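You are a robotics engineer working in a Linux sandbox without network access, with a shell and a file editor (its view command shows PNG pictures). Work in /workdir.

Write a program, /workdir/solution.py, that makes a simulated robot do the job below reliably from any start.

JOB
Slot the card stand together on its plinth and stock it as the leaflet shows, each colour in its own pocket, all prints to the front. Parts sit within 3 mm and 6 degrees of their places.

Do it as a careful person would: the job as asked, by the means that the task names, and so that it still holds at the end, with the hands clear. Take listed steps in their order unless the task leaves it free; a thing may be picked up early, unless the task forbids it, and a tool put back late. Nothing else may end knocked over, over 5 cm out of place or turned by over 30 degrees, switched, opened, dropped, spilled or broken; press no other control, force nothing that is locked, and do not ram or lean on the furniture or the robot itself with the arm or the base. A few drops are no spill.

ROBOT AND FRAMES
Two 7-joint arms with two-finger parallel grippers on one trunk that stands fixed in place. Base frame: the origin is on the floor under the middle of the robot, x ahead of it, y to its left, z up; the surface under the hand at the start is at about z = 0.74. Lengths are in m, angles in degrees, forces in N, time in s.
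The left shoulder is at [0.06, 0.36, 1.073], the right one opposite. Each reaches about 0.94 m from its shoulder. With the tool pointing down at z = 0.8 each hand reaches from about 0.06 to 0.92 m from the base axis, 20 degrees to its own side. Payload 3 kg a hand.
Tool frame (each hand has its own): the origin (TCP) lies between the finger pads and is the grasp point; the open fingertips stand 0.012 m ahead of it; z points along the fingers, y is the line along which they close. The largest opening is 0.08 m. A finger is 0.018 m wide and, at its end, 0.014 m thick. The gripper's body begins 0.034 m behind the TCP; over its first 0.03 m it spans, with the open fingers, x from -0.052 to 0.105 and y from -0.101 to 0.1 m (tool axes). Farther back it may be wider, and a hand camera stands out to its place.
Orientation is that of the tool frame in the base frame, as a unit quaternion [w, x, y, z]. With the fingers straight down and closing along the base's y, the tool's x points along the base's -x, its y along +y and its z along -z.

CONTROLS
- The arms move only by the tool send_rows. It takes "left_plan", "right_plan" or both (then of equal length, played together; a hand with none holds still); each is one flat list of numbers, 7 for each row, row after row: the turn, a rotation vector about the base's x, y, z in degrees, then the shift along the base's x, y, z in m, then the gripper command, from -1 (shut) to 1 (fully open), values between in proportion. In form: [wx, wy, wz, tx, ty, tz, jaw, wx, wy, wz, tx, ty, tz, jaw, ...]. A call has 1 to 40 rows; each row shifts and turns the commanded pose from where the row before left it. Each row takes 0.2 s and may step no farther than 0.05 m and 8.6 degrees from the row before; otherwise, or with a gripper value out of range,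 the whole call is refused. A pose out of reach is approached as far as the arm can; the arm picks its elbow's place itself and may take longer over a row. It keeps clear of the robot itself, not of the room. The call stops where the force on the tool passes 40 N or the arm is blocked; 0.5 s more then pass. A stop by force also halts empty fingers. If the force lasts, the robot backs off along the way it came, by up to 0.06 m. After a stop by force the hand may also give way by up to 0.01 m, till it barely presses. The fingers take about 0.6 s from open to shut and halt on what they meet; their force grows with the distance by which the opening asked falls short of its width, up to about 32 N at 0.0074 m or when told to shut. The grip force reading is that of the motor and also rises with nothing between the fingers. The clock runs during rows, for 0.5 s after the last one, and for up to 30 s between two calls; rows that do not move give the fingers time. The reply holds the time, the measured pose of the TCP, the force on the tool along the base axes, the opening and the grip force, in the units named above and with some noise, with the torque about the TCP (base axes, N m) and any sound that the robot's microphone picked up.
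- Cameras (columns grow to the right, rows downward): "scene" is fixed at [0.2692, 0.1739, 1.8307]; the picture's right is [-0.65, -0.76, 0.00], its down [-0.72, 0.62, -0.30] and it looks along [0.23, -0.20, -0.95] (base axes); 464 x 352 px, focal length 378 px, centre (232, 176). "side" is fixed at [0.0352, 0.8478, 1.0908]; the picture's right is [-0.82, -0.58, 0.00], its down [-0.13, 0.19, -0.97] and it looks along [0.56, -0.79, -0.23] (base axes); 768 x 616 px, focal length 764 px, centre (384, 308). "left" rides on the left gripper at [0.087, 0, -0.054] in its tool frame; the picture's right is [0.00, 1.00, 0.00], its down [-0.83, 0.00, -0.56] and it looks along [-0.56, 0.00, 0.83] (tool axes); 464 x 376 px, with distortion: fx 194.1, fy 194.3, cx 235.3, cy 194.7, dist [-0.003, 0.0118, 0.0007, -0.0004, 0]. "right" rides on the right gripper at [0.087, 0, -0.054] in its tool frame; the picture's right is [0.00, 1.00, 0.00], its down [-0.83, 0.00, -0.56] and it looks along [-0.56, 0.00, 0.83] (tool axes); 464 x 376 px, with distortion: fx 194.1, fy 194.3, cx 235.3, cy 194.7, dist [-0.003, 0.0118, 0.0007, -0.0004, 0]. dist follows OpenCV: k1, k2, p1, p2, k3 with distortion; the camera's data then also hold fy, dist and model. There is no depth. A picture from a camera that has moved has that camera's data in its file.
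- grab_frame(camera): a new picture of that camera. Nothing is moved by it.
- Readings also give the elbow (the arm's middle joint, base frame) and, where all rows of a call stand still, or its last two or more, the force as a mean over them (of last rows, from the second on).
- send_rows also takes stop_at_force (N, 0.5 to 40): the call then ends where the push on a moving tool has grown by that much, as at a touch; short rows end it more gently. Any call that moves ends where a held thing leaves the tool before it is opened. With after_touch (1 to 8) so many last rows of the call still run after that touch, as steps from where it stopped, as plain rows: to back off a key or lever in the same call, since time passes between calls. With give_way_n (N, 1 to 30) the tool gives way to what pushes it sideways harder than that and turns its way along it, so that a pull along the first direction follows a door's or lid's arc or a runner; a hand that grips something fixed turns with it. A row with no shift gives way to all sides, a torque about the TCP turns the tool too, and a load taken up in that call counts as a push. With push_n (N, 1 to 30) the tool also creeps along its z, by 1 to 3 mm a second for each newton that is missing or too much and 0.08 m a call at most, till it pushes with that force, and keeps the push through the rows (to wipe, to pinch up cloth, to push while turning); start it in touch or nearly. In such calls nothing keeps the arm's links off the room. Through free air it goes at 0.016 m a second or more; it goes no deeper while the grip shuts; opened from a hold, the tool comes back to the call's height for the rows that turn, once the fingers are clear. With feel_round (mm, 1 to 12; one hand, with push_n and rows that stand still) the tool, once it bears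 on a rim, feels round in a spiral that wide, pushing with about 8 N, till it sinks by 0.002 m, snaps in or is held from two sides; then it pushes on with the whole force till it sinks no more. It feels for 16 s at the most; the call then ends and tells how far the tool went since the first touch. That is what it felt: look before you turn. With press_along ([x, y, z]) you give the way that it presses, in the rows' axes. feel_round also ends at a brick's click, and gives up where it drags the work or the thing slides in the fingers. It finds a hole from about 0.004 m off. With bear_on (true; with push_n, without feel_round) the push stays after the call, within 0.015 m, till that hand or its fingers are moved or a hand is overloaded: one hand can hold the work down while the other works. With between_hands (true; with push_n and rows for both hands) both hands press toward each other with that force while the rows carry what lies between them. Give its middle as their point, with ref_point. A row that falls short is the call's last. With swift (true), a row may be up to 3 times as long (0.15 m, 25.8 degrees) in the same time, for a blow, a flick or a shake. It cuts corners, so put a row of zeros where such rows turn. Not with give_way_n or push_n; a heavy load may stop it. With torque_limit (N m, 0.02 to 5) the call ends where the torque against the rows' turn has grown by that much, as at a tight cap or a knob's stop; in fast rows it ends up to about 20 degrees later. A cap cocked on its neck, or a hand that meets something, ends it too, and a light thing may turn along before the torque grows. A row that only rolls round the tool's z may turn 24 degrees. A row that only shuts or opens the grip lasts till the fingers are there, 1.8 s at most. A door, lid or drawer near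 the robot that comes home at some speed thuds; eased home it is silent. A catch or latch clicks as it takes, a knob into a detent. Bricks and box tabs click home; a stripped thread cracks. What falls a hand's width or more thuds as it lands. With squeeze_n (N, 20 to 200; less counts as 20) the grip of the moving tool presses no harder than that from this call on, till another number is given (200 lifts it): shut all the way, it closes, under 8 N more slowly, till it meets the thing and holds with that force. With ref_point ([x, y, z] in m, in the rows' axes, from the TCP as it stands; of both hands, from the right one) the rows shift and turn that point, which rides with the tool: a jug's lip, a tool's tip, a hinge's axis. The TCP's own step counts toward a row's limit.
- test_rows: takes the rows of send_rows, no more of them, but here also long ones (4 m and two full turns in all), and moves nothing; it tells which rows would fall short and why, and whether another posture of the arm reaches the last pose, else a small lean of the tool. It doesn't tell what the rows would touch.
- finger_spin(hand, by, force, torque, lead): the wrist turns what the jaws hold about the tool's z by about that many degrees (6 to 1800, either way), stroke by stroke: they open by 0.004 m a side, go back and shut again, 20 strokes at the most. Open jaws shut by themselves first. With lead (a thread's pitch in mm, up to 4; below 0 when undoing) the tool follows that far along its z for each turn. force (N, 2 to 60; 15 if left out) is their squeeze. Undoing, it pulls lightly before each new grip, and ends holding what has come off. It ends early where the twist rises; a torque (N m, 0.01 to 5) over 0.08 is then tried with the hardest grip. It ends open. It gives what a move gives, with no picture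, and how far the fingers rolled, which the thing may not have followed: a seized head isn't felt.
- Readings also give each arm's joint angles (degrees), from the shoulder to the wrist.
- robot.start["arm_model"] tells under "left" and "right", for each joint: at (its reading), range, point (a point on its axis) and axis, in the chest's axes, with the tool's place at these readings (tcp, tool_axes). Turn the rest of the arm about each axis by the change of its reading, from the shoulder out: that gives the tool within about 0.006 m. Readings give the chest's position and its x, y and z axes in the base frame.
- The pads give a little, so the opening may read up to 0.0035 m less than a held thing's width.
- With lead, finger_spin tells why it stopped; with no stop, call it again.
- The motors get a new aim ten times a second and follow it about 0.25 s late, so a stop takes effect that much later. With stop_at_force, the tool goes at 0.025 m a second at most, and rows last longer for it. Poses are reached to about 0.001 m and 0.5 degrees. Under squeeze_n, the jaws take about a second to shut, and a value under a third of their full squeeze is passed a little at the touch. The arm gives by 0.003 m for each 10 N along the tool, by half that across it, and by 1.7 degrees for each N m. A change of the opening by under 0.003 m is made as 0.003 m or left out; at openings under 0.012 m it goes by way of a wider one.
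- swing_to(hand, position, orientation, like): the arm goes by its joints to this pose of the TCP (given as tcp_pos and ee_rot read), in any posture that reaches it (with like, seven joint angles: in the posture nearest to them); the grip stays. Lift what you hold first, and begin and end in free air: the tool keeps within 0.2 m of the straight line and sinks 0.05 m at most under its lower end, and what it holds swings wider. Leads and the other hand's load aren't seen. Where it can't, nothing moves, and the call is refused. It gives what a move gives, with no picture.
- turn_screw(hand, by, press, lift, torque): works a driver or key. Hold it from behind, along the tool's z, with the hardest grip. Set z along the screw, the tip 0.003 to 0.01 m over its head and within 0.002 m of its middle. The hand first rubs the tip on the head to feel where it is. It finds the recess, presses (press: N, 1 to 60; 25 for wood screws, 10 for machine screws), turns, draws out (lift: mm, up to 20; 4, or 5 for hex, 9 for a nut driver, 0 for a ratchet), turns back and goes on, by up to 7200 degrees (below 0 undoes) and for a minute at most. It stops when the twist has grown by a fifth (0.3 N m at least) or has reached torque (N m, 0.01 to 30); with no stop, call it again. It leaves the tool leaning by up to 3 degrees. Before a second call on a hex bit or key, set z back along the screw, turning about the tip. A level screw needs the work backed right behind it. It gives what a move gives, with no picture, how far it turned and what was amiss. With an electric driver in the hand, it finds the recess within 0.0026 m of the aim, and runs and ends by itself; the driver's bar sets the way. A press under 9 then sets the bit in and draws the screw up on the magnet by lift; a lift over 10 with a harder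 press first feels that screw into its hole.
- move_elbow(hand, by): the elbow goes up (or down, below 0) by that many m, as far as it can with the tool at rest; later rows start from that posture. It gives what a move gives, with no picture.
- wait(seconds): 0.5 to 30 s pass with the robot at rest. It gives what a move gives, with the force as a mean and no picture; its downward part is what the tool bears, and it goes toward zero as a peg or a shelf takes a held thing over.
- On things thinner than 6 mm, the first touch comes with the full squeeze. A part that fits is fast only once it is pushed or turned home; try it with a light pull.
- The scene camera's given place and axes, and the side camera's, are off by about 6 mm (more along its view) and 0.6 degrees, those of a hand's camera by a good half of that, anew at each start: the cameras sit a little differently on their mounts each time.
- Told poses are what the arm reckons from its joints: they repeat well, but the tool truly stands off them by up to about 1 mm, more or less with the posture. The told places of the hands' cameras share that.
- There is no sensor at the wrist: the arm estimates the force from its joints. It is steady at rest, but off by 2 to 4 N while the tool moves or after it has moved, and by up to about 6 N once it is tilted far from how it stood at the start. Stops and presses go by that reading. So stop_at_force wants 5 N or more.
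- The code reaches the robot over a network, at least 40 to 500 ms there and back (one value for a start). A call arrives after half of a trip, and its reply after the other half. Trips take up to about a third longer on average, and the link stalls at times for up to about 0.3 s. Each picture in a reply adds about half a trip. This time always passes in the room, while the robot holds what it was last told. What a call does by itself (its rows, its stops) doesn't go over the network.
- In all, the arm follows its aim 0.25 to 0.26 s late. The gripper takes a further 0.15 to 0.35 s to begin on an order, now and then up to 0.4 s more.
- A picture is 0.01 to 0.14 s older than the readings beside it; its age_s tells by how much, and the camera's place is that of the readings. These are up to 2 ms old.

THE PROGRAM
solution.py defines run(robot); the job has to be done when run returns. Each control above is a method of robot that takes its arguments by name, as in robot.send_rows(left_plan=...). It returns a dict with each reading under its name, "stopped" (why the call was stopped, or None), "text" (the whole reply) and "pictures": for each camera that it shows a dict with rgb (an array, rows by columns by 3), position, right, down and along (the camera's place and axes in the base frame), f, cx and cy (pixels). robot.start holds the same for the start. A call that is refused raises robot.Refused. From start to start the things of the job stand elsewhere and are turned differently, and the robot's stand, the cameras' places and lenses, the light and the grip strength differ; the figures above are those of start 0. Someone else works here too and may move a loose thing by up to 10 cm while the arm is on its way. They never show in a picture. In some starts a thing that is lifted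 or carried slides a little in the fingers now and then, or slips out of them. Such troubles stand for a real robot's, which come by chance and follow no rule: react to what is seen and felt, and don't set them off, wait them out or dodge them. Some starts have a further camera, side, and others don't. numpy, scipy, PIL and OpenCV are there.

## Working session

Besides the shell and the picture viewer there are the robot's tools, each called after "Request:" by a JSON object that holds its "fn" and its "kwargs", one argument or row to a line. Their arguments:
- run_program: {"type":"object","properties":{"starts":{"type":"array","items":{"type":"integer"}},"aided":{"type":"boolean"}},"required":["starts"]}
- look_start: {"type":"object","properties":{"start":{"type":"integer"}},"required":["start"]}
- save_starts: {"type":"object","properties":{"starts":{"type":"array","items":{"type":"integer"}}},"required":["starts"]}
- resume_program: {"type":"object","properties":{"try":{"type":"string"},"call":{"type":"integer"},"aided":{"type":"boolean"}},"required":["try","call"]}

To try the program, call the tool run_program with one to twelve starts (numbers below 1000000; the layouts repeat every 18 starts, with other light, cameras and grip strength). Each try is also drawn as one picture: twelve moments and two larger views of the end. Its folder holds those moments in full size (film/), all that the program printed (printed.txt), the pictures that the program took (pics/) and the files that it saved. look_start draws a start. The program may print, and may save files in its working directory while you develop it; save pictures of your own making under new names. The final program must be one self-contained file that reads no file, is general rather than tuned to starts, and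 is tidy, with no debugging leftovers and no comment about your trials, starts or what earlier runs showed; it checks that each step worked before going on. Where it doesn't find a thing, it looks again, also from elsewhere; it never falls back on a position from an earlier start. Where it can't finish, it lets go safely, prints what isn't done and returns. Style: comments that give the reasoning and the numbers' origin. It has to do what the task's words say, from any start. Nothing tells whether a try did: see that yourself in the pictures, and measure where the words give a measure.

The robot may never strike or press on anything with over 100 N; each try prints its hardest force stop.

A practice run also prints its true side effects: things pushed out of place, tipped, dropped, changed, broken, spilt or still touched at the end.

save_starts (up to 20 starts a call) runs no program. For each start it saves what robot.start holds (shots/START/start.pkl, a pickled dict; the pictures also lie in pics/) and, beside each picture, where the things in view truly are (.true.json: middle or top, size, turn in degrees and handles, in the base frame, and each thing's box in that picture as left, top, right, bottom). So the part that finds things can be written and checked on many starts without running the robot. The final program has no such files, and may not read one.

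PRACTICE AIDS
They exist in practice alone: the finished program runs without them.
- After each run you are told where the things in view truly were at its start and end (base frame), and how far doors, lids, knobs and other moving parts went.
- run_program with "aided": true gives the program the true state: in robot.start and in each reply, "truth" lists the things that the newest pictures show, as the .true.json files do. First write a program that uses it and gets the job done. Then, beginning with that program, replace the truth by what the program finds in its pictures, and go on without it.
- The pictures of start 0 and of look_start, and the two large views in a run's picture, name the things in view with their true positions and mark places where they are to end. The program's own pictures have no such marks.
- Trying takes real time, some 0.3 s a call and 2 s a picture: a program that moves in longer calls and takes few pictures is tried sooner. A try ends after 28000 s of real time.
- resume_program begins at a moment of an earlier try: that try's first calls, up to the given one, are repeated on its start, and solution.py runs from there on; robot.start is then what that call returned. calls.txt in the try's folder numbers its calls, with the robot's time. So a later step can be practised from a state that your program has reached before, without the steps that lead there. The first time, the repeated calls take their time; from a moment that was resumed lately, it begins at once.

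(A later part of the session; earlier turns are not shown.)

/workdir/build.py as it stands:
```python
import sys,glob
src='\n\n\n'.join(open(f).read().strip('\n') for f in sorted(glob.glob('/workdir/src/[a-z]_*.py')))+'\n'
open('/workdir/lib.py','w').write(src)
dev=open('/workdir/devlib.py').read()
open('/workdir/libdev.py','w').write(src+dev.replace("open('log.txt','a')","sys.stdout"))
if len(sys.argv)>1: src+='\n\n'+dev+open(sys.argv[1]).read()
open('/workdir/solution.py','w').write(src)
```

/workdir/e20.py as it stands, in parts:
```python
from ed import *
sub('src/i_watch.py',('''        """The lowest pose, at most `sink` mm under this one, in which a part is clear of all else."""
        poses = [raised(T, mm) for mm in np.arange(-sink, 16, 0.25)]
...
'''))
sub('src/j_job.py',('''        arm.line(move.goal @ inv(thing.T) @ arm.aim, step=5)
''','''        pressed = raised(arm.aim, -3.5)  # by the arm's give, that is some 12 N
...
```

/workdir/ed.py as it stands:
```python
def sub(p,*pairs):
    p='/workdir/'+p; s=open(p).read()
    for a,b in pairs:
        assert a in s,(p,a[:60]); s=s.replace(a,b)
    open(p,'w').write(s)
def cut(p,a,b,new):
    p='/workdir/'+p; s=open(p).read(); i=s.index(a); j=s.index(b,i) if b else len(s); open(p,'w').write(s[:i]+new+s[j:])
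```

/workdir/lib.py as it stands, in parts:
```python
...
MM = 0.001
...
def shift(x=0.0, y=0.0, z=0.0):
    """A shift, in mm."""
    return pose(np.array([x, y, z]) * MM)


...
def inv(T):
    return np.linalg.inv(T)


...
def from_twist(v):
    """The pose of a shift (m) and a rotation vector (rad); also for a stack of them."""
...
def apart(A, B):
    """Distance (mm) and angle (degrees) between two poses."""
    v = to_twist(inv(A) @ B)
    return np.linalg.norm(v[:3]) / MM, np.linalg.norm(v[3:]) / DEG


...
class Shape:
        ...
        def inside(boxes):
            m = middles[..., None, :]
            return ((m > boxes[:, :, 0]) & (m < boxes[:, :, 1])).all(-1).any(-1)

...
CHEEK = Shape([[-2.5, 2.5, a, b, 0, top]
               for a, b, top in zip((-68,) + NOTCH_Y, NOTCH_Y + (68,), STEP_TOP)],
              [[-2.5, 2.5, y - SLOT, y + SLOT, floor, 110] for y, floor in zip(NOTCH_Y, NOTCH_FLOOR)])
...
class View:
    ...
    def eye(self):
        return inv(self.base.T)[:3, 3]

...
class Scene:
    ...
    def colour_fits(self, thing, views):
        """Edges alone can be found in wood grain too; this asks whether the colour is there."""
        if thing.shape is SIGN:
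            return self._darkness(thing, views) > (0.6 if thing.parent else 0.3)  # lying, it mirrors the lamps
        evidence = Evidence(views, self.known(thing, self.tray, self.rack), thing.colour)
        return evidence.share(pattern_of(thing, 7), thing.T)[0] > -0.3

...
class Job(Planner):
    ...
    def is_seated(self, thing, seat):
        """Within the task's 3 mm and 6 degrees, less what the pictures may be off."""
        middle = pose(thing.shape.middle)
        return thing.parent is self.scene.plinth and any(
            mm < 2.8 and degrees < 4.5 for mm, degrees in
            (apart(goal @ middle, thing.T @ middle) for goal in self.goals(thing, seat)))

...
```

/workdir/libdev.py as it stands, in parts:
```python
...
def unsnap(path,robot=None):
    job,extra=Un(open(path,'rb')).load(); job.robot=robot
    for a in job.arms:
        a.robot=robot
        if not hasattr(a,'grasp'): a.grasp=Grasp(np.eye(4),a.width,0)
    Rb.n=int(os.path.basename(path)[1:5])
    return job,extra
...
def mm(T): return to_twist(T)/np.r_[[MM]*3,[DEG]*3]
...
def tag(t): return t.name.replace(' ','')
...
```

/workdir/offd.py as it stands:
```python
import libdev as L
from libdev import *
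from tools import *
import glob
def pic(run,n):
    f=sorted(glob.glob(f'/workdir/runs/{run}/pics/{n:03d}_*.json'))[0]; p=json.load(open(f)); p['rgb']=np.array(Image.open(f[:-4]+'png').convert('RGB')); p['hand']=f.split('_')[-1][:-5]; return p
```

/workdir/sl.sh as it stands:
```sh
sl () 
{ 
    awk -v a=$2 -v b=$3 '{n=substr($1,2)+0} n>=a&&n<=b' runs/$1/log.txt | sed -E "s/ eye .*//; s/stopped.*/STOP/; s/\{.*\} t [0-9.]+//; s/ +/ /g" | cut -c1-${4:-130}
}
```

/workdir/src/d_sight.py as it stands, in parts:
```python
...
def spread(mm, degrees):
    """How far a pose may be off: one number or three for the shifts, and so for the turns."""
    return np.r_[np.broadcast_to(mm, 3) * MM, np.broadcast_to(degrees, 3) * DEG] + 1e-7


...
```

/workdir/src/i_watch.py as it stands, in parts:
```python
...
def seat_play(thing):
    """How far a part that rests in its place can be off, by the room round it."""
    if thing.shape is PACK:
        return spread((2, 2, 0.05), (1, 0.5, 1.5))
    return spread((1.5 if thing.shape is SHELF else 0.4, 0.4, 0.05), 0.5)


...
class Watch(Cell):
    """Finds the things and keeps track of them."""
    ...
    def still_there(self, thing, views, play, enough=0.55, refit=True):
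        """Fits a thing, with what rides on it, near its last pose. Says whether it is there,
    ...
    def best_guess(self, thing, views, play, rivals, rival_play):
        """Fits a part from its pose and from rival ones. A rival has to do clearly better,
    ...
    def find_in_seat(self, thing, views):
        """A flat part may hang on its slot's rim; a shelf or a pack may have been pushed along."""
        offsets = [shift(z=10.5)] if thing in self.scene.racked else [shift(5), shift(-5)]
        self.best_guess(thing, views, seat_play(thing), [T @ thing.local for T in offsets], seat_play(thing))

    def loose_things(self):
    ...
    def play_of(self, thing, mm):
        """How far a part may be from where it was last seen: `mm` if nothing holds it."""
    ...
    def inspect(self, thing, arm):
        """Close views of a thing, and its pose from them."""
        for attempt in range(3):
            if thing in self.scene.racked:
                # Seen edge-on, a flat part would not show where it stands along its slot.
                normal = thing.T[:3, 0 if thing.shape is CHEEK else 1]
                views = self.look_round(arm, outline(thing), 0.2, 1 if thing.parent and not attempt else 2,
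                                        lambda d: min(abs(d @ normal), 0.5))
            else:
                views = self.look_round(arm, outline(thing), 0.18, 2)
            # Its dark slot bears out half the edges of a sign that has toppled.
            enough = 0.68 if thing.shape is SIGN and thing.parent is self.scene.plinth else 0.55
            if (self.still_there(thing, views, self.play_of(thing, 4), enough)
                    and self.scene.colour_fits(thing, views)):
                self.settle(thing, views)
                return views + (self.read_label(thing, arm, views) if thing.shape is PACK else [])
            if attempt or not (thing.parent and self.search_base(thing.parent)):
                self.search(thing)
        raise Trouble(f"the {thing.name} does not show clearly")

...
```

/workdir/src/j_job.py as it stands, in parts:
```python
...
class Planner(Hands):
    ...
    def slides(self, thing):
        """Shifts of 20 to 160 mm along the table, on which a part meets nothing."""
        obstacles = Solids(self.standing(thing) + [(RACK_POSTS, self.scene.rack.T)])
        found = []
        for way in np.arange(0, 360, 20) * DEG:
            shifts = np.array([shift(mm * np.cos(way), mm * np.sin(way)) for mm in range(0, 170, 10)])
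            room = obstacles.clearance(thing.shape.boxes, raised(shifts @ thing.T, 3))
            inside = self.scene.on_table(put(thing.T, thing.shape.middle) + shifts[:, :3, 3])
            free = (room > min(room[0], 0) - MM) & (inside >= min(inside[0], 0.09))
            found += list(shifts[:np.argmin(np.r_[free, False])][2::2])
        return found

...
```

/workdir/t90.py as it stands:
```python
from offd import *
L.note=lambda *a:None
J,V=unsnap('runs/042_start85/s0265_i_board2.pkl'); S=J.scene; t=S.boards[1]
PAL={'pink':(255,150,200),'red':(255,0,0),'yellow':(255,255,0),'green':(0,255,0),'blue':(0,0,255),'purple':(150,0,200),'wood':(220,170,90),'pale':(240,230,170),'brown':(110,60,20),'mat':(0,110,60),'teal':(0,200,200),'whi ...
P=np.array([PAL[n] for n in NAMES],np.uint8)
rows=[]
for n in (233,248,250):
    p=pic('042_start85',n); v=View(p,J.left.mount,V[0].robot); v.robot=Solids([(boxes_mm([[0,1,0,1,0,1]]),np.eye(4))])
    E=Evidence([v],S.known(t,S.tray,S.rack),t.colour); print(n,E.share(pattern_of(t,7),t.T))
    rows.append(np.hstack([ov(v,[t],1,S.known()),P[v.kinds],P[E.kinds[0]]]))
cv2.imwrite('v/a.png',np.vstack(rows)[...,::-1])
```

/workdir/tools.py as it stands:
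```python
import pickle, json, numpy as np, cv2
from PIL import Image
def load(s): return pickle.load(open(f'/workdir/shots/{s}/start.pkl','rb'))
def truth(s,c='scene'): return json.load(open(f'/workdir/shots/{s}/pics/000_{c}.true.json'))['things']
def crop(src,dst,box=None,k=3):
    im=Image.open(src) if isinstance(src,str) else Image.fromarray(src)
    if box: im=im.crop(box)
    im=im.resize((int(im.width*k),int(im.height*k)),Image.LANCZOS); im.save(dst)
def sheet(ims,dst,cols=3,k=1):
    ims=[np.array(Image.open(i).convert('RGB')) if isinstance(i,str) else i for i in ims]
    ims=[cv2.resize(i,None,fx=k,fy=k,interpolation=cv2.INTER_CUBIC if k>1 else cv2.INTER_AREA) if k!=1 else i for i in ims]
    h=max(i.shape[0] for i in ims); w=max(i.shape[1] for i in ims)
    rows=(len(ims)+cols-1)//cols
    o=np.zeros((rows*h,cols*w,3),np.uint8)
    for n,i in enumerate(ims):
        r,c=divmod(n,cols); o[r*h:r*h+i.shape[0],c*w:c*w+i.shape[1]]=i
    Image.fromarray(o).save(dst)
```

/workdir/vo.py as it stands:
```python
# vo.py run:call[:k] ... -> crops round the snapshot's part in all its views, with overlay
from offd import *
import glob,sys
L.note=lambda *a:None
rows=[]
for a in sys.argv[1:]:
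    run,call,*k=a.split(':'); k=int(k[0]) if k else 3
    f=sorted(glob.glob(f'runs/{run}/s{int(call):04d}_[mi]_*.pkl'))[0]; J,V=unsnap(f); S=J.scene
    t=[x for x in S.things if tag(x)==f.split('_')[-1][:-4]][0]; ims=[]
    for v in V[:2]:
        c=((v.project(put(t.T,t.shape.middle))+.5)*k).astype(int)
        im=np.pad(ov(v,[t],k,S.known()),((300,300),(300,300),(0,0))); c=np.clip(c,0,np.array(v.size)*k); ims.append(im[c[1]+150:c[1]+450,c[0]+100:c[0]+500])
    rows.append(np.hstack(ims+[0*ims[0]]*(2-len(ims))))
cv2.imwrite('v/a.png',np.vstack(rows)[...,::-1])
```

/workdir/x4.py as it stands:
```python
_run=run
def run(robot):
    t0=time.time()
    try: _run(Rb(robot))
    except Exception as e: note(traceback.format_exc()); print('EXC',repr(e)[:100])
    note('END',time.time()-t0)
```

View /workdir/v/a.png

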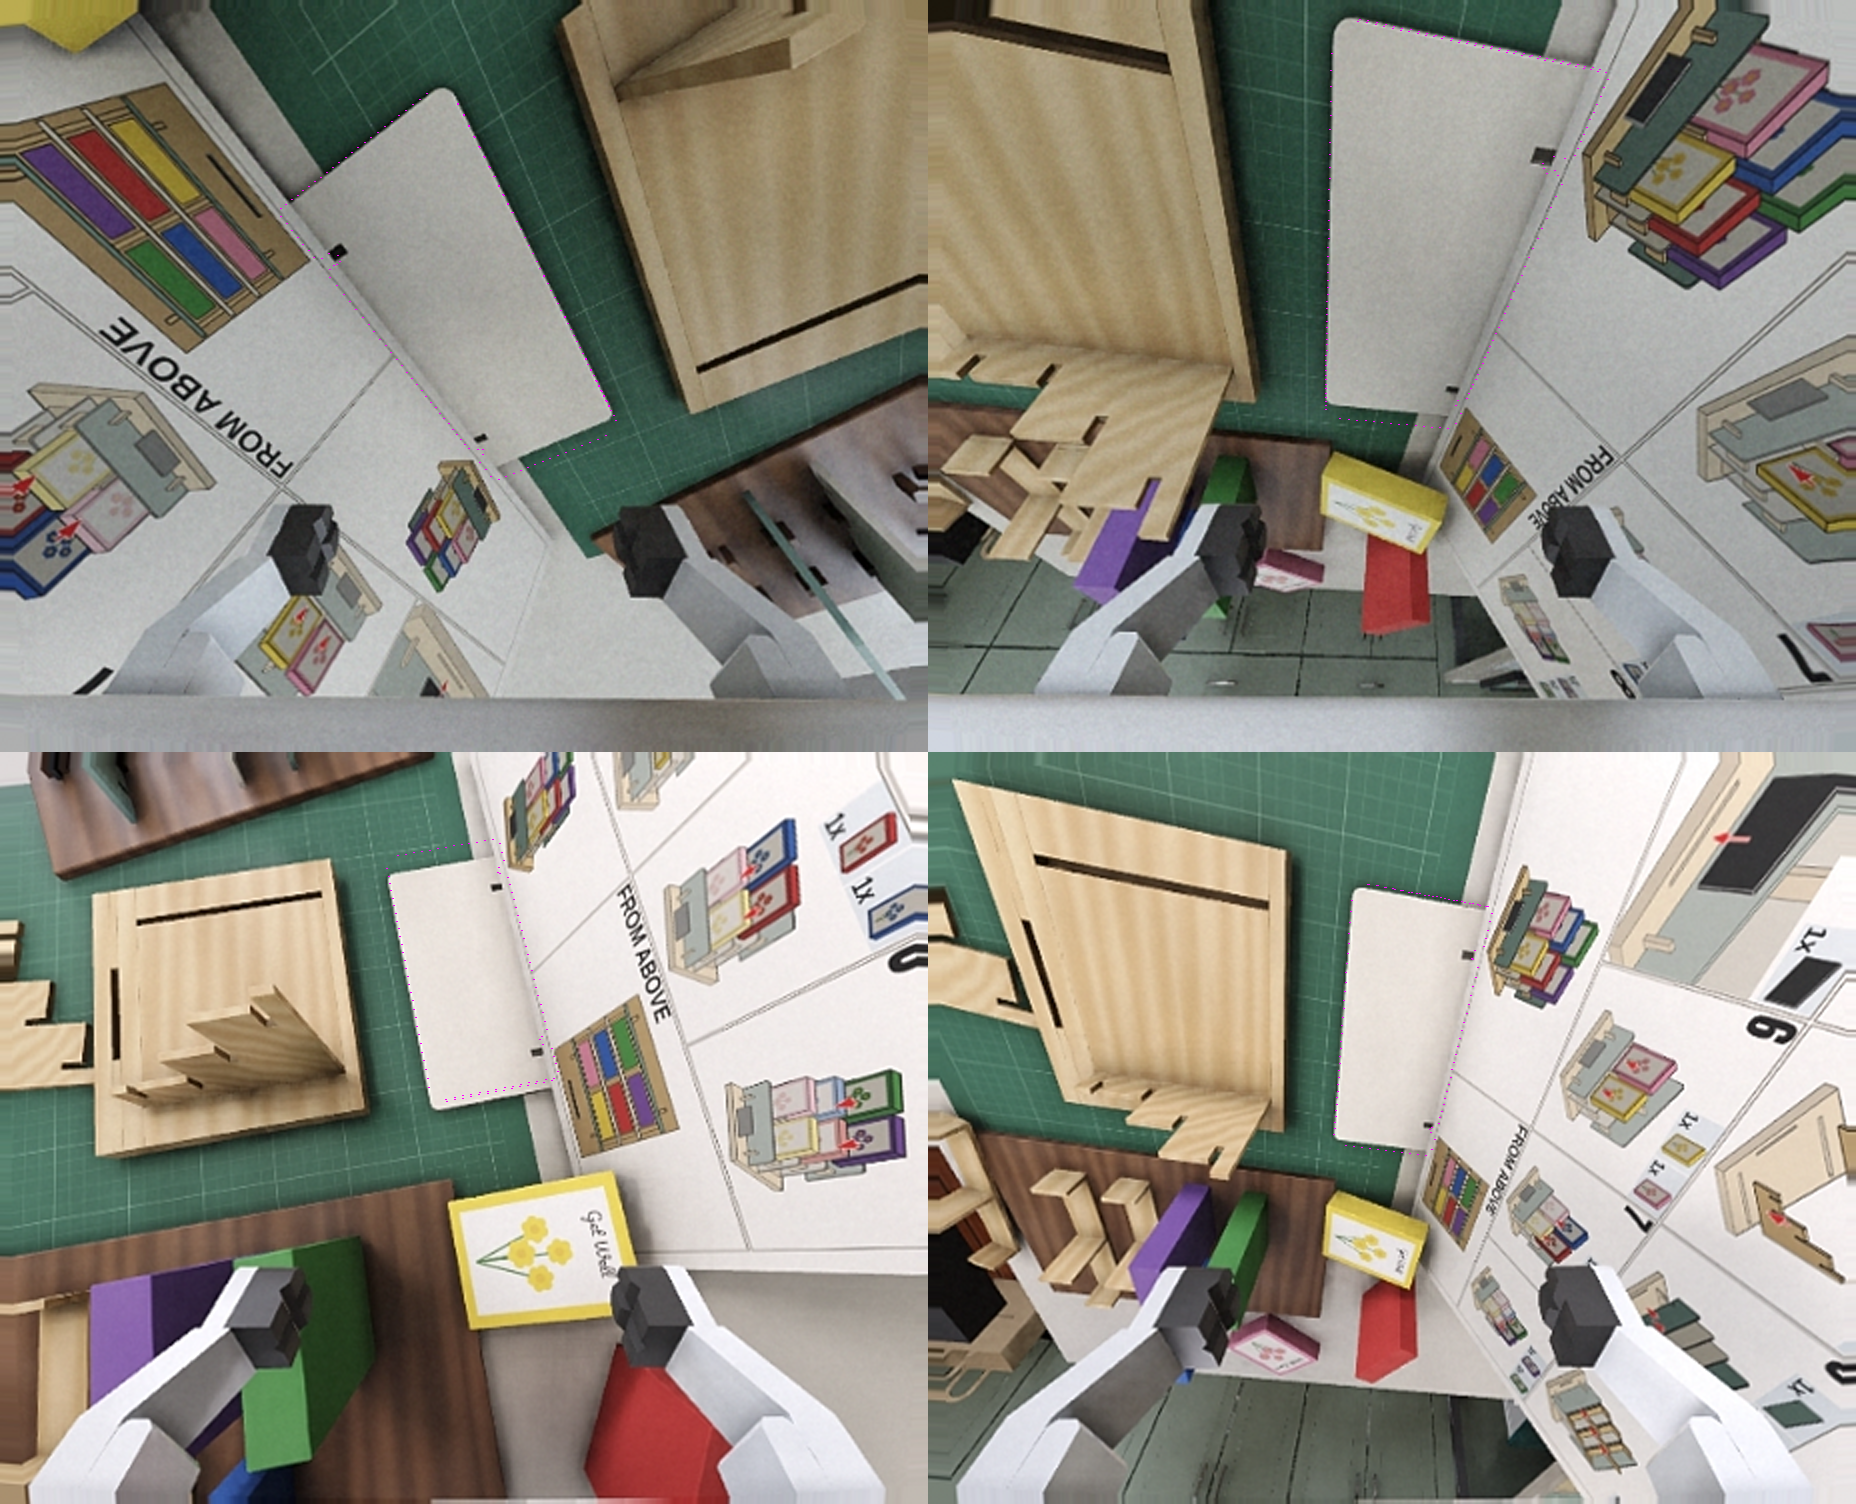

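```bash
cd /workdir; ls runs/042_start85/pics/*.png | xargs -n1 basename | tr '\n' ' '; grep -n "inspect board 2\|SEARCH" runs/042_start85/log.txt | head; grep grab runs/042_start85/calls.txt | tail -45 | tr '\n' ';'
```

```text
199_left.png 201_left.png 203_left.png 205_left.png 210_left.png 212_left.png 231_right.png 233_right.png 235_right.png 242_left.png 244_left.png 250_right.png 259_right.png 261_right.png 267_left.png 269_left.png 271_left.png 273_left.png 275_left.png 279_left.png 281_left.png 283_left.png 285_left.png 287_left.png 289_left.png 291_left.png 293_left.png 296_left.png 298_left.png 302_left.png 306_left.png 323_right.png 325_right.png 328_right.png 335_left.png 337_left.png 339_left.png 348_left.png 350_left.png 352_left.png 354_left.png 356_left.png 366_left.png 368_left.png 370_right.png 372_right.png 374_right.png 383_right.png 385_right.png 1:[167]   SEARCH cheek 2
35:[193]   SEARCH cheek 2
91:[234]   inspect board 2 left
94:[236]   SEARCH base rack
103:[243]   SEARCH board 2
119:[253]   SEARCH board 2
160:[279]   SEARCH board 2
177:[289]   inspect board 2 left
201:[305]   inspect board 2 left
214:[310]   inspect board 2 left
177 326.9 s grab_frame;179 330.4 s grab_frame;196 360.0 s grab_frame;198 363.3 s grab_frame;200 365.9 s grab_frame;206 380.4 s grab_frame;208 385.8 s grab_frame;214 398.6 s grab_frame;222 413.2 s grab_frame;224 416.4 s grab_frame;229 427.6 s grab_frame;231 433.0 s grab_frame;233 436.6 s grab_frame;235 438.9 s grab_frame;237 441.5 s grab_frame;240 446.1 s grab_frame;242 449.7 s grab_frame;244 453.0 s grab_frame;246 455.3 s grab_frame;248 459.7 s grab_frame;250 462.6 s grab_frame;252 465.2 s grab_frame;254 468.5 s grab_frame;256 470.5 s grab_frame;258 475.0 s grab_frame;262 480.6 s grab_frame;266 486.6 s grab_frame;282 515.4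 s grab_frame;284 520.7 s grab_frame;286 523.0 s grab_frame;293 539.3 s grab_frame;295 543.8 s grab_frame;297 547.3 s grab_frame;305 561.2 s grab_frame;307 566.3 s grab_frame;309 568.6 s grab_frame;311 572.2 s grab_frame;313 579.5 s grab_frame;322 595.5 s grab_frame;324 600.3 s grab_frame;326 604.3 s grab_frame;328 607.7 s grab_frame;330 614.4 s grab_frame;338 628.3 s grab_frame;340 631.6 s grab_frame;
```

```bash
cd /workdir; sed -i 's/for n in (233,248,250)/for n in (271,287,289)/' t90.py; python t90.py
```

```text
271 (np.float64(-0.4418339776886729), np.float64(0.0038916198536753654))
287 (np.float64(-0.5259373529605404), np.float64(0.00385472783818841))
289 (np.float64(-0.5624010251842251), np.float64(0.0023597744293510914))
```

View /workdir/v/a.png

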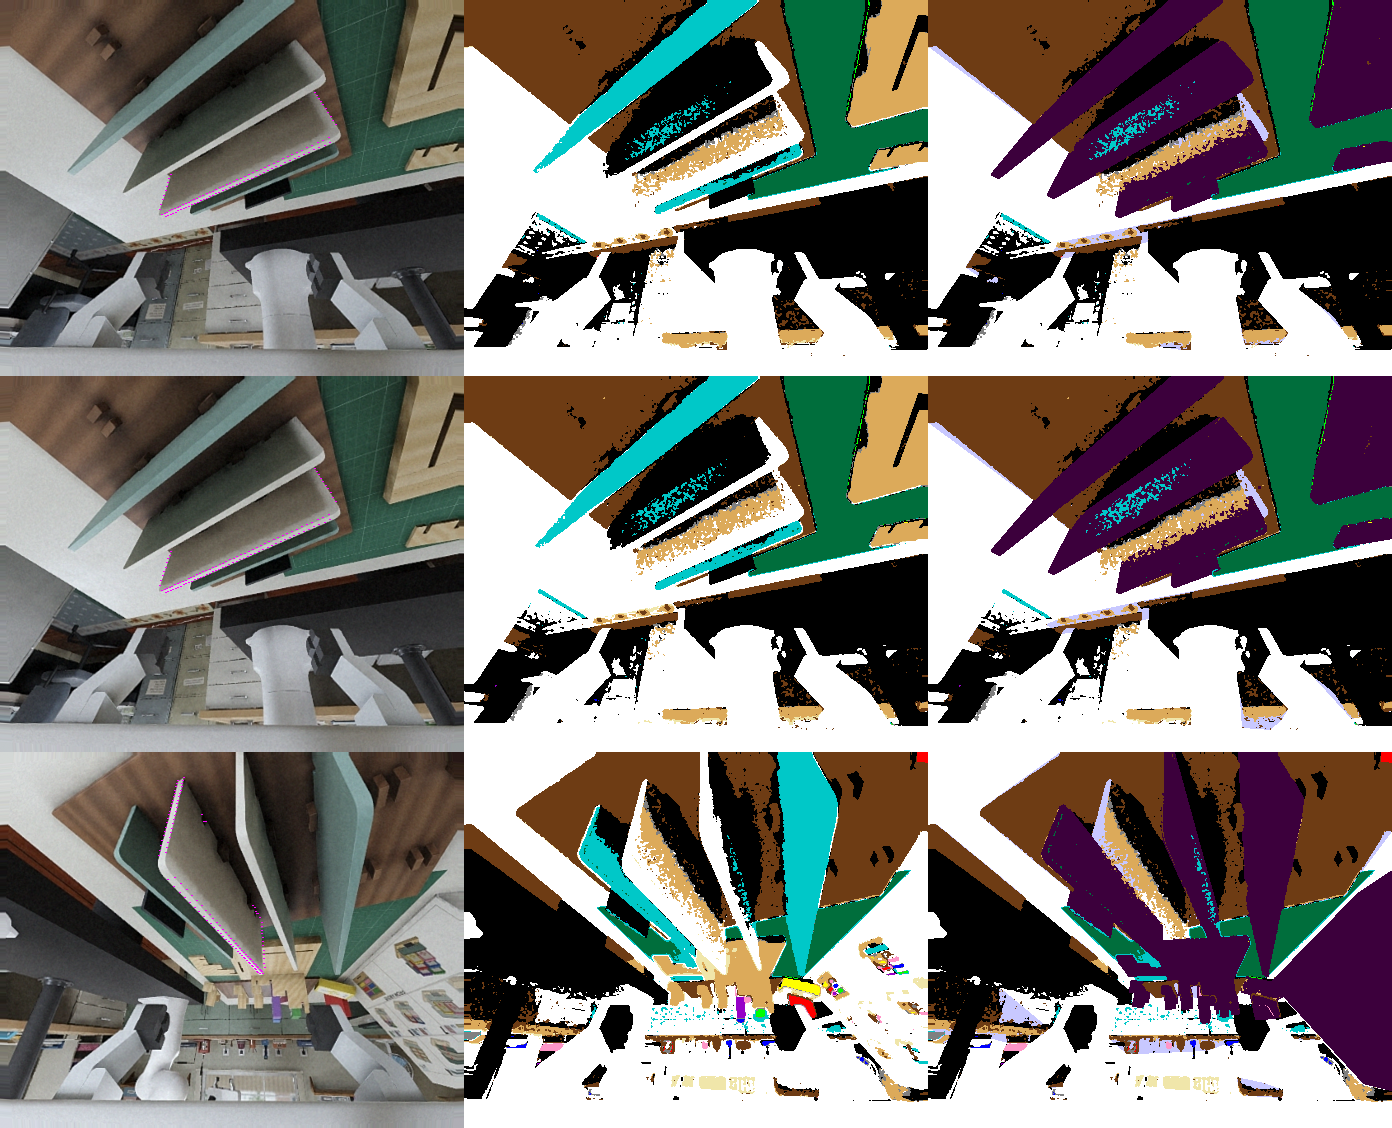

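```bash
cd /workdir; cat > e21.py <<'EOF'
from ed import *
sub('src/i_watch.py',('''            if (self.still_there(thing, views, self.play_of(thing, 4), enough)
                    and self.scene.colour_fits(thing, views)):
''','''            # Deep shade hides a colour, but then nearly all of the edges have to show.
            if (self.still_there(thing, views, self.play_of(thing, 4), enough)
                    and (self.scene.colour_fits(thing, views) or self.still_there(thing, views, spread(0.3, 0.3), 0.9))):
'''))
sub('src/j_job.py',("inside >= min(inside[0], 0.09)","inside >= min(inside[0], 0.05)"))
EOF
python e21.py; python build.py x4.py; . ./sl.sh; sl 038_start80 90 140 | cut -c1-190; sed -n 152,234p src/d_sight.py
```

```text
[90] swing l 0 t 190.9 [492.8 99. 855.8] F [2.7, 1.7, 2.6] gap 14.9 
[91] send_ l 1 t 192.3 [492.8 99.4 855.9] F [2.2, 1.2, 2.5] gap 80.0 
[92] fit 1 cheek 1:0.53/141 | cheek 1[-0.08 0.1 -0. 0.59 0.03 0.03]
[92] SEARCH base plinth
[93] swing r 0 t 194.2 [ 665.6 -139.5 916.2] F [1.7, -2.2, 2.5] gap 80.0 
[95] send_ l 2 t 195.9 [493.1 99.3 910.3] F [1.6, -0.5, 2.8] gap 80.0 
[96] swing l 0 t 198.0 [ 502.9 473.9 1014. ] F [2.0, -0.1, 2.1] gap 80.0 
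[97] swing l 0 t 199.9 [ 229. 722.4 1099.5] F [1.2, 0.5, 0.1] gap 80.0 
[98] swing r 0 t 202.5 [ 415.8 34.5 1025.7] F [0.9, -1.4, 1.3] gap 80.0 
[100] swing r 0 t 206.4 [ 438.4 -71.3 1006.7] F [-0.4, -0.8, 1.9] gap 80.0 
[101] fit 3 plinth:0.95/493 cheek 1:0.70/168 | plinth[ 0.34 0.65 0. 0. 0. -0.05]
[101] fit 3 plinth:0.95/492 cheek 1:0.71/168 | plinth[1.24 0.59 0. 0. 0. 0.41]
[101] fit 3 plinth:0.95/492 cheek 1:0.70/168 | plinth[ 1.24 -3.41 0. 0. 0. 0.41]
[101] fit 3 plinth:0.95/492 cheek 1:0.71/168 | plinth[1.24 4.59 0. 0. 0. 0.41]
[101] SEARCH cheek 1
[102] swing r 0 t 211.0 [466. -3.8 988.3] F [-0.4, -0.5, 1.9] gap 80.0 
[104] swing r 0 t 215.5 [319.8 -36.2 937.3] F [0.8, 0.0, 2.9] gap 80.0 
[106] swing r 0 t 220.1 [426.5 156. 911.6] F [1.9, 0.1, 0.5] gap 80.0 
[107] fit 3 cheek 1:0.71/170 | cheek 1[ 0.13 0.21 0. 0.39 -0.14 -0.05]
[108] swing r 0 t 225.1 [ 598. -418. 1054.] F [1.2, 0.7, 1.4] gap 80.0 
[109] swing r 0 t 228.4 [ 230.1 -722.2 1099.9] F [0.5, 0.3, 1.3] gap 80.0 
[110] swing l 0 t 231.5 [ 545.8 436.9 1023. ] F [-0.1, 0.0, 1.1] gap 80.0 
[111] swing l 0 t 233.8 [473.8 -13.3 921.1] F [1.5, 1.7, 0.2] gap 80.0 
[113] swing l 0 t 236.6 [ 392.2 -169.2 905.2] F [-0.7, -0.2, -2.9] gap 80.0 
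[114] send_ l 1 t 237.6 [ 392.4 -169. 880. ] F [-1.5, -0.3, -0.8] gap 80.0 
[115] fit 2 cheek 1:0.62/227 | cheek 1[-0.02 0.4 0.01 1.22 -0.09 -1.15]
[115] fit 2 shelf 1:0.98/115 | shelf 1[-0.05 0.41 -0.17 -0.64 0.24 0.1 ]
[115] fit 2 shelf 2:0.98/88 | shelf 2[-0.29 0.04 -0.65 0.22 0.06 -0.22]
[115] fit 2 shelf 3:0.97/38 | shelf 3[-0.36 0.46 -1.39 1.46 0.56 -0.13]
[115] fit 2 pink pack:0.96/23 | pink pack[-0.02 -0.2 -0.65 -0.16 -0.15 -0.32]
[115] fit 2 red pack:0.94/180 | red pack[ 0.23 -0.23 -0.09 -0.23 -0.1 0.53]
[115] fit 2 yellow pack:1.00/75 | yellow pack[ 0.34 -0.19 -0.42 0.17 -0.17 -0.16]
[115] fit 2 green pack:0.98/124 | green pack[-0.52 0.02 -0.59 -0.58 0.49 0.39]
[115] fit 2 blue pack:1.00/12 | blue pack[-0.04 0.22 -0.61 -0.09 0.35 -0.85]
[115] fit 2 purple pack:0.97/102 | purple pack[-0.47 0.12 -0.68 -0.46 0.42 -0.21]
[115] ADVANCE cheek 2
[115] inspect cheek 2 left
[116] send_ l 1 t 242.0 [ 392.6 -169.6 905.6] F [-1.8, 0.0, -2.6] gap 80.0 
[117] swing l 0 t 244.7 [572.5 351.8 949.3] F [0.3, -0.4, -0.7] gap 80.0 
[118] send_ l 1 t 245.5 [572.5 350.8 924.2] F [-0.4, -0.4, 1.0] gap 80.0 
[119] fit 1 cheek 2:0.97/110 | cheek 2[-0.12 0.62 -0.26 0.16 0.08 -0.08]
[119] pick cheek 2 left cost 0.7 w 5 open 23 at [ 0. 36. 85.3] dir [ 0. 0. -1.] lean [ 0. -0. -1.]
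[120] swing l 0 t 249.6 [593.2 331.6 888. ] F [0.2, 0.6, 0.0] gap 80.0 
[121] fit 1 cheek 2:1.00/122 | cheek 2[-0.28 0.18 0.09 -0.08 -0.16 -0.05]
[121] fit 2 cheek 2:0.97/232 | cheek 2[-0.24 0.09 -0.44 0.06 -0.18 -0.06]
[122] send_ l 1 t 251.8 [593.1 331.5 888.1] F [0.0, 0.6, 0.1] gap 23.2 
[123] send_ l 1 t 252.6 [594.1 331.7 872.9] F [-0.2, 0.7, 0.7] gap 23.2 
[124] send_ l 8 [594. 331.2 832.7] F [0.6, 0.9, 2.4] gap 23.2 
[125] send_ l 1 [594. 331.2 832.8] F [0.2, 0.8, 1.9] gap 5.0 
[126] send_ l 5 t 257.6 [593.5 331.2 873. ] F [-0.2, 0.7, -1.9] gap 5.0 
[126] heights (np.int64(18), np.int64(12))
[127] send_ l 3 t 259.1 [594. 331.5 962.4] F [-0.3, 0.1, -1.4] gap 5.0 
[128] swing l 0 t 262.6 [510.3 100.3 955.4] F [0.1, 1.6, 1.0] gap 5.0 
[129] send_ l 1 t 263.4 [509.9 100. 930.3] F [0.1, -0.3, 0.8] gap 5.0 
[130] fit 1 plinth:1.00/135 cheek 1:0.52/143 | plinth[-0.32 -0.3 0.04 0.06 0.05 -0.09]
[131] send_ l 3 t 265.0 [510.3 100.6 863.7] F [0.3, -0.3, 0.6] gap 5.0 
[132] swing r 0 t 268.1 [ 497.3 -423.1 1001.6] F [1.4, 1.1, 2.9] gap 80.0 
[133] swing r 0 t 270.2 [ 443.4 -100.5 892.8] F [2.5, -1.3, 4.0] gap 80.0 
[136] fit 2 plinth:0.92/285 cheek 2:0.95/211 cheek 1:0.64/182 | plinth[-0.43 -0.54 0.05 0. -0.01 0.07] cheek 2[ 0.08 -0.35 0.01 -0
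[136] REL cheek 2 [-0.26 0.45 32.98 -0.55 0.11 -0.05]
[137] send_ l 1 t 272.1 [507.4 100.9 857.9] F [0.3, 0.2, 0.8] gap 5.0 
[138] send_ l 3 [507.7 101. 850.6] F [-0.2, 0.8, 0.9] gap 5.0 
[140] fit 2 plinth:0.96/284 cheek 2:0.93/180 cheek 1:0.77/142 | plinth[ 0.18 0.11 0.07 -0.01 -0.02 0.05] cheek 2[ 0.22 -0.1 0. -0.
[140] REL cheek 2 [-0.38 -1.73 19.95 -0.33 0.24 -0.09]

    def distinct_samples(self, shown, scene, reach):
        """For each thing shown, the edge points and normals that no other edge runs close beside."""
        solids = solids_of(scene)
        seen = {thing: self.edge_samples(thing, solids) for thing in shown}
        if any(len(samples.at) for samples in seen.values()):
            seen.update({thing: self.edge_samples(thing, solids) for thing in scene if thing not in seen})
        for thing in shown:
            own, others = seen[thing], [samples for other, samples in seen.items() if other is not thing]
            # Of a thing's own edges its outline is the clearer, so only a crease gives way to that.
            doubtful = ~own.outline & beside(own, own.at[own.outline], own.normals[own.outline], max(3, reach + 1))
            if others:
                doubtful |= beside(own, np.concatenate([samples.at for samples in others]),
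                                   np.concatenate([samples.normals for samples in others]), min(3, reach + 1))
            if not doubtful.all():
                yield thing, own.points[~doubtful], own.normals[~doubtful]

    def find_edges(self, at, normals, reach):
        """The sharpest change of colour within reach across each pixel place, and a weight."""
        steps = np.arange(-reach - 1, reach + 1.01, 0.25)
        grid = (at[:, None, None] + normals[:, None, None] * steps[:, None]
                + (normals[:, ::-1] * [1, -1])[:, None, None] * np.linspace(-2, 2, 5)[:, None, None])
        grid = grid.reshape(len(at), -1, 2).astype(np.float32)
        light = cv2.remap(self.light, grid, None, cv2.INTER_CUBIC).reshape(len(at), 5, -1, 3).mean(1)
        # Back to grey levels, by one factor for each profile, which leaves its shape as it is.
        profile = light * 255 / GAMMA / light.mean(1, keepdims=True).clip(0.002) ** (1 - 1 / GAMMA)
        slope, steps = np.linalg.norm(profile[:, 6:] - profile[:, :-6], axis=2), steps[4:-4]
        before, here, after = slope[:, :-2], slope[:, 1:-1], slope[:, 2:]
        merit = here * (here >= before) * (here > after) * np.exp(-0.5 * (steps / (0.7 * reach)) ** 2)
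        best = np.arange(len(at)), merit.argmax(1)
        bend = before[best] - 2 * here[best] + after[best] - 1e-9
        offset = steps[best[1]] + 0.125 * np.clip((before[best] - after[best]) / bend, -1, 1)
        # Grain gives slopes of up to about 6 grey levels; from 30 on an edge is certain.
        return at + normals * offset[:, None], np.clip((here[best] - 6) / 24, 0, 1) * (merit[best] > 0)


def spread(mm, degrees):
    """How far a pose may be off: one number or three for the shifts, and so for the turns."""
    return np.r_[np.broadcast_to(mm, 3) * MM, np.broadcast_to(degrees, 3) * DEG] + 1e-7


def fit(views, shown, free, scene, reaches=(4, 3, 2, 1.5, 1.5)):
    """Moves the links in `free` (each with its spread) until the edges of the things `shown` lie
    on edges in the views; `scene` lists all that can hide them. Returns for each shown thing the
    share of its edge samples that found an edge, and their number."""
    column = {link: 6 * i for i, link in enumerate(free)}
    guess = [inv(link.local) for link in free]
    stiffness = np.concatenate(list(free.values())) ** -2
    for reach in reaches:
        marks = [(view, thing, points, normals, *view.find_edges(view.project(put(thing.T, points)), normals, reach))
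                 for view in views for thing, points, normals in view.distinct_samples(shown, scene, reach)]
        for _ in range(3):
            H = np.diag(stiffness)
            pull = stiffness * np.concatenate([to_twist(G @ link.local) for G, link in zip(guess, free)])
            tally = {thing: np.zeros(2) for thing in shown}
            for view, thing, points, normals, found, weights in marks:
                chain, stages = view.base.chain + thing.chain, []
                for link in chain[::-1]:
                    stages.insert(0, points)
                    points = put(link.local, points)
                miss = ((view.pixels(points) - found) * normals).sum(1)
                scaled = normals * view.focal / points[:, 2:]
                lever = np.c_[scaled, -(scaled * points[:, :2]).sum(1) / points[:, 2]]
                J = np.zeros((len(points), len(pull)))
                for link, stage in zip(chain, stages):
                    lever = lever @ link.local[:3, :3]
                    if link in column:
                        J[:, column[link]:column[link] + 6] = np.c_[lever, np.cross(stage, lever)]
                # Neighbouring samples share their errors, so each counts as good to 0.7 pixels.
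                trust = weights / (1 + (miss / (0.3 * reach)) ** 2) / 0.7 ** 2
                H += J.T @ (J * trust[:, None])
                pull += J.T @ (trust * miss)
                tally[thing] += ((weights > 0.1) & (abs(miss) < 1)).sum(), len(miss)
            for link, move in zip(free, np.linalg.solve(H, -pull).reshape(-1, 6)):
                link.local = link.local @ from_twist(move)
    return {thing: (good / max(count, 1), count) for thing, (good, count) in tally.items()}


def share_of(sights):
    """The share of all their edge samples that fits of several things bore out."""
    return sum(share * count for share, count in sights) / max(sum(count for _, count in sights), 1)
```

```bash
cd /workdir; cat > e22.py <<'EOF'
from ed import *
sub('src/i_watch.py',('''        """A flat part may hang on its slot's rim; a shelf or a pack may have been pushed along."""
        offsets = [shift(z=10.5)] if thing in self.scene.racked else [shift(5), shift(-5)]
        self.best_guess(thing, views, seat_play(thing), [T @ thing.local for T in offsets], seat_play(thing))
''','''        """A shelf or a pack may have been pushed along. A flat part may hang on its slot's rim,
        or lie along its slot a little, with one end on the rim and the other one in."""
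        offsets, play = [shift(5), shift(-5)], seat_play(thing)
        if thing in self.scene.racked:
            along = np.eye(3)[int(thing.shape is CHEEK)]
            tilt = np.cross(along, [0, 0, 1]) * 5.5 * MM / (thing.shape.high @ along)
            offsets = [shift(z=10.5)] + [from_twist(np.r_[side * along * mm * MM + [0, 0, 5.5 * MM], side * tilt])
                                         for side in (1, -1) for mm in (2, 7)]
            play = play + spread(2 * along, np.sign(abs(tilt)))
        self.best_guess(thing, views, seat_play(thing), [thing.local @ T for T in offsets], play)
'''),
('''            # Its dark slot bears out half''','''            if thing.parent is self.scene.plinth:
                self.find_in_seat(thing, views)
            # Its dark slot bears out half'''))
EOF
python e22.py; python build.py x4.py; cat > t91.py <<'EOF'
from offd import *
import sys
for f in ['runs/038_start80/s0115_i_cheek1.pkl','runs/038_start80/s0107_about.pkl']:
    L.note=print
    J,V=unsnap(f); S=J.scene; t=S.cheeks[0]; t.local=t.seat; t.parent=S.plinth
    L._bg0=Watch.best_guess; Watch.best_guess=L._bg
    J.find_in_seat(t,V); print(mm(inv(t.seat)@t.local), J.is_seated(t,t.seat))
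EOF
python t91.py
```

```text
    fit 2 cheek 1:0.50/231 | cheek 1[-0.07 -0.04  0.    1.06 -0.17 -0.05]
    fit 2 cheek 1:0.56/256 | cheek 1[-0.02 -0.97 -0.02 -0.12 -0.51  0.57]
    fit 2 cheek 1:0.95/238 | cheek 1[-0.05  0.12 -0.    0.13 -0.06  0.03]
    fit 2 cheek 1:0.69/237 | cheek 1[-0.23 -1.36  0.04  0.38  0.06  0.27]
    fit 2 cheek 1:0.43/246 | cheek 1[ 0.07 -0.87  0.   -0.37 -0.15  0.29]
    fit 2 cheek 1:0.49/241 | cheek 1[ 0.12  1.31  0.01  1.78 -0.12  0.34]
[-0.05  2.12  5.51  4.76 -0.06  0.03] False
    fit 3 cheek 1:0.71/169 | cheek 1[-0.11 -0.22  0.    1.36 -0.94  0.19]
    fit 3 cheek 1:0.83/200 | cheek 1[-0.14  0.07 -0.    2.1   0.09  0.55]
    fit 3 cheek 1:0.96/178 | cheek 1[-0.33  0.91 -0.01  0.21 -0.23  0.03]
    fit 3 cheek 1:0.95/172 | cheek 1[-0.27 -3.72  0.01  0.45 -0.19  0.06]
    fit 3 cheek 1:0.72/193 | cheek 1[ 0.07  0.53 -0.    2.87 -0.6   0.36]
    fit 3 cheek 1:0.82/185 | cheek 1[-0.02  6.48  0.    6.   -0.53  0.26]
[-0.33  2.91  5.57  4.85 -0.23  0.02] False
```

```bash
cd /workdir; cat > t92.py <<'EOF'
from offd import *
import sys
L.note=lambda *a:None
Watch.best_guess=L._bg
n=0
for f in sorted(glob.glob('runs/03[68]_start*/s*_[mi]_*.pkl')):
    name=f[:-4].split('_')[-1]
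    if not name.startswith(('cheek','board','price')): continue
    J,V=unsnap(f); S=J.scene; t=[x for x in S.things if tag(x)==name][0]
    if t.parent is not S.plinth: continue
    b=t.local; sh=[]; old=J.share
    def share(*a):
        r=old(*a); sh.append(r); return r
    J.share=share
    J.find_in_seat(t,V); n+=1
    if len(sh)>1: print(f[5:],np.round(sh,2),mm(inv(b)@t.local) if max(apart(b,t.local))>2 else '',flush=True)
print(n)
EOF
timeout 570 python t92.py
```

```text
036_start66/s0481_i_pricesign.pkl [0.76 0.44 0.26 0.28 0.3  0.38] 
036_start69/s0085_m_cheek1.pkl [0.85 0.65 0.65 0.68 0.7  0.54] 
038_start76/s0116_i_cheek2.pkl [0.8  0.85 0.7  0.99 0.69 0.67] [ 0.22  2.11  5.11  1.49  0.19 -0.21]
038_start77/s0111_m_cheek2.pkl [0.64 0.62 0.63 0.61 0.62 0.57] 
038_start78/s0387_m_pricesign.pkl [0.79 0.32 0.41 0.34 0.41 0.43] 
038_start80/s0115_i_cheek1.pkl [0.64 0.72 0.81 0.94 0.51 0.56] [0.24 2.24 5.14 1.98 0.9  0.74]
038_start83/s0126_m_cheek2.pkl [0.7  0.7  0.63 0.65 0.73 0.7 ] 
038_start84/s0108_m_cheek1.pkl [0.67 0.54 0.58 0.49 0.58 0.62] 
038_start84/s0395_m_pricesign.pkl [0.87 0.39 0.33 0.37 0.38 0.4 ] 
038_start84/s0398_i_pricesign.pkl [0.83 0.29 0.39 0.44 0.2  0.37] 
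038_start87/s0140_m_cheek2.pkl [0.61 0.62 0.6  0.53 0.63 0.56] 
179
```

```bash
cd /workdir; python vo.py 038_start77:111 038_start84:108 038_start87:140 038_start76:116; . ./sl.sh; sl 038_start77 104 112 | cut -c1-200
```

```text
[105] fit 2 plinth:0.88/288 cheek 2:0.92/189 cheek 1:0.93/160 | plinth[-0.05 0.07 -0.03 -0. 0.01 -0.02] cheek 2[ 0.14 -0.6 -0. -0.
[105] REL cheek 2 [ 0.37 -2.36 20.43 -0.33 -0.24 -0.18]
[106] send_ l 2 t 223.1 [505.6 55.1 849.8] F [-0.1, 0.4, 0.1] gap 5.0 
[107] send_ l 14 [506.1 54.7 829.8] F [-0.3, 0.6, 0.6] gap 5.0 STOP
[108] send_ l 1 t 228.1 [506.1 54.7 829.8] F [-0.2, 0.6, 0.8] gap 14.9 
[109] send_ l 4 t 229.7 [505.6 55. 884.5] F [1.0, 0.2, -0.4] gap 14.9 
[111] fit 2 plinth:0.84/298 cheek 2:0.64/138 cheek 1:0.96/295 | plinth[-0.01 -0.07 0.13 -0.02 -0.01 0.03] cheek 2[ 0.85 0.19 0. -0
[111] fit 2 plinth:0.85/299 cheek 2:0.64/134 cheek 1:0.95/295 | plinth[-0.04 -0.11 0.08 -0. -0.02 -0.01] cheek 2[ 0.26 -0.05 0. -0
[111] REL cheek 2 [ 1.44 0.1 0. -0.79 -0.15 0.44]
[111] ADVANCE board 1
[111] inspect board 1 right
[112] swing l 0 t 235.6 [ 527.5 489.2 1007.9] F [1.0, -0.2, -0.9] gap 14.9 
```

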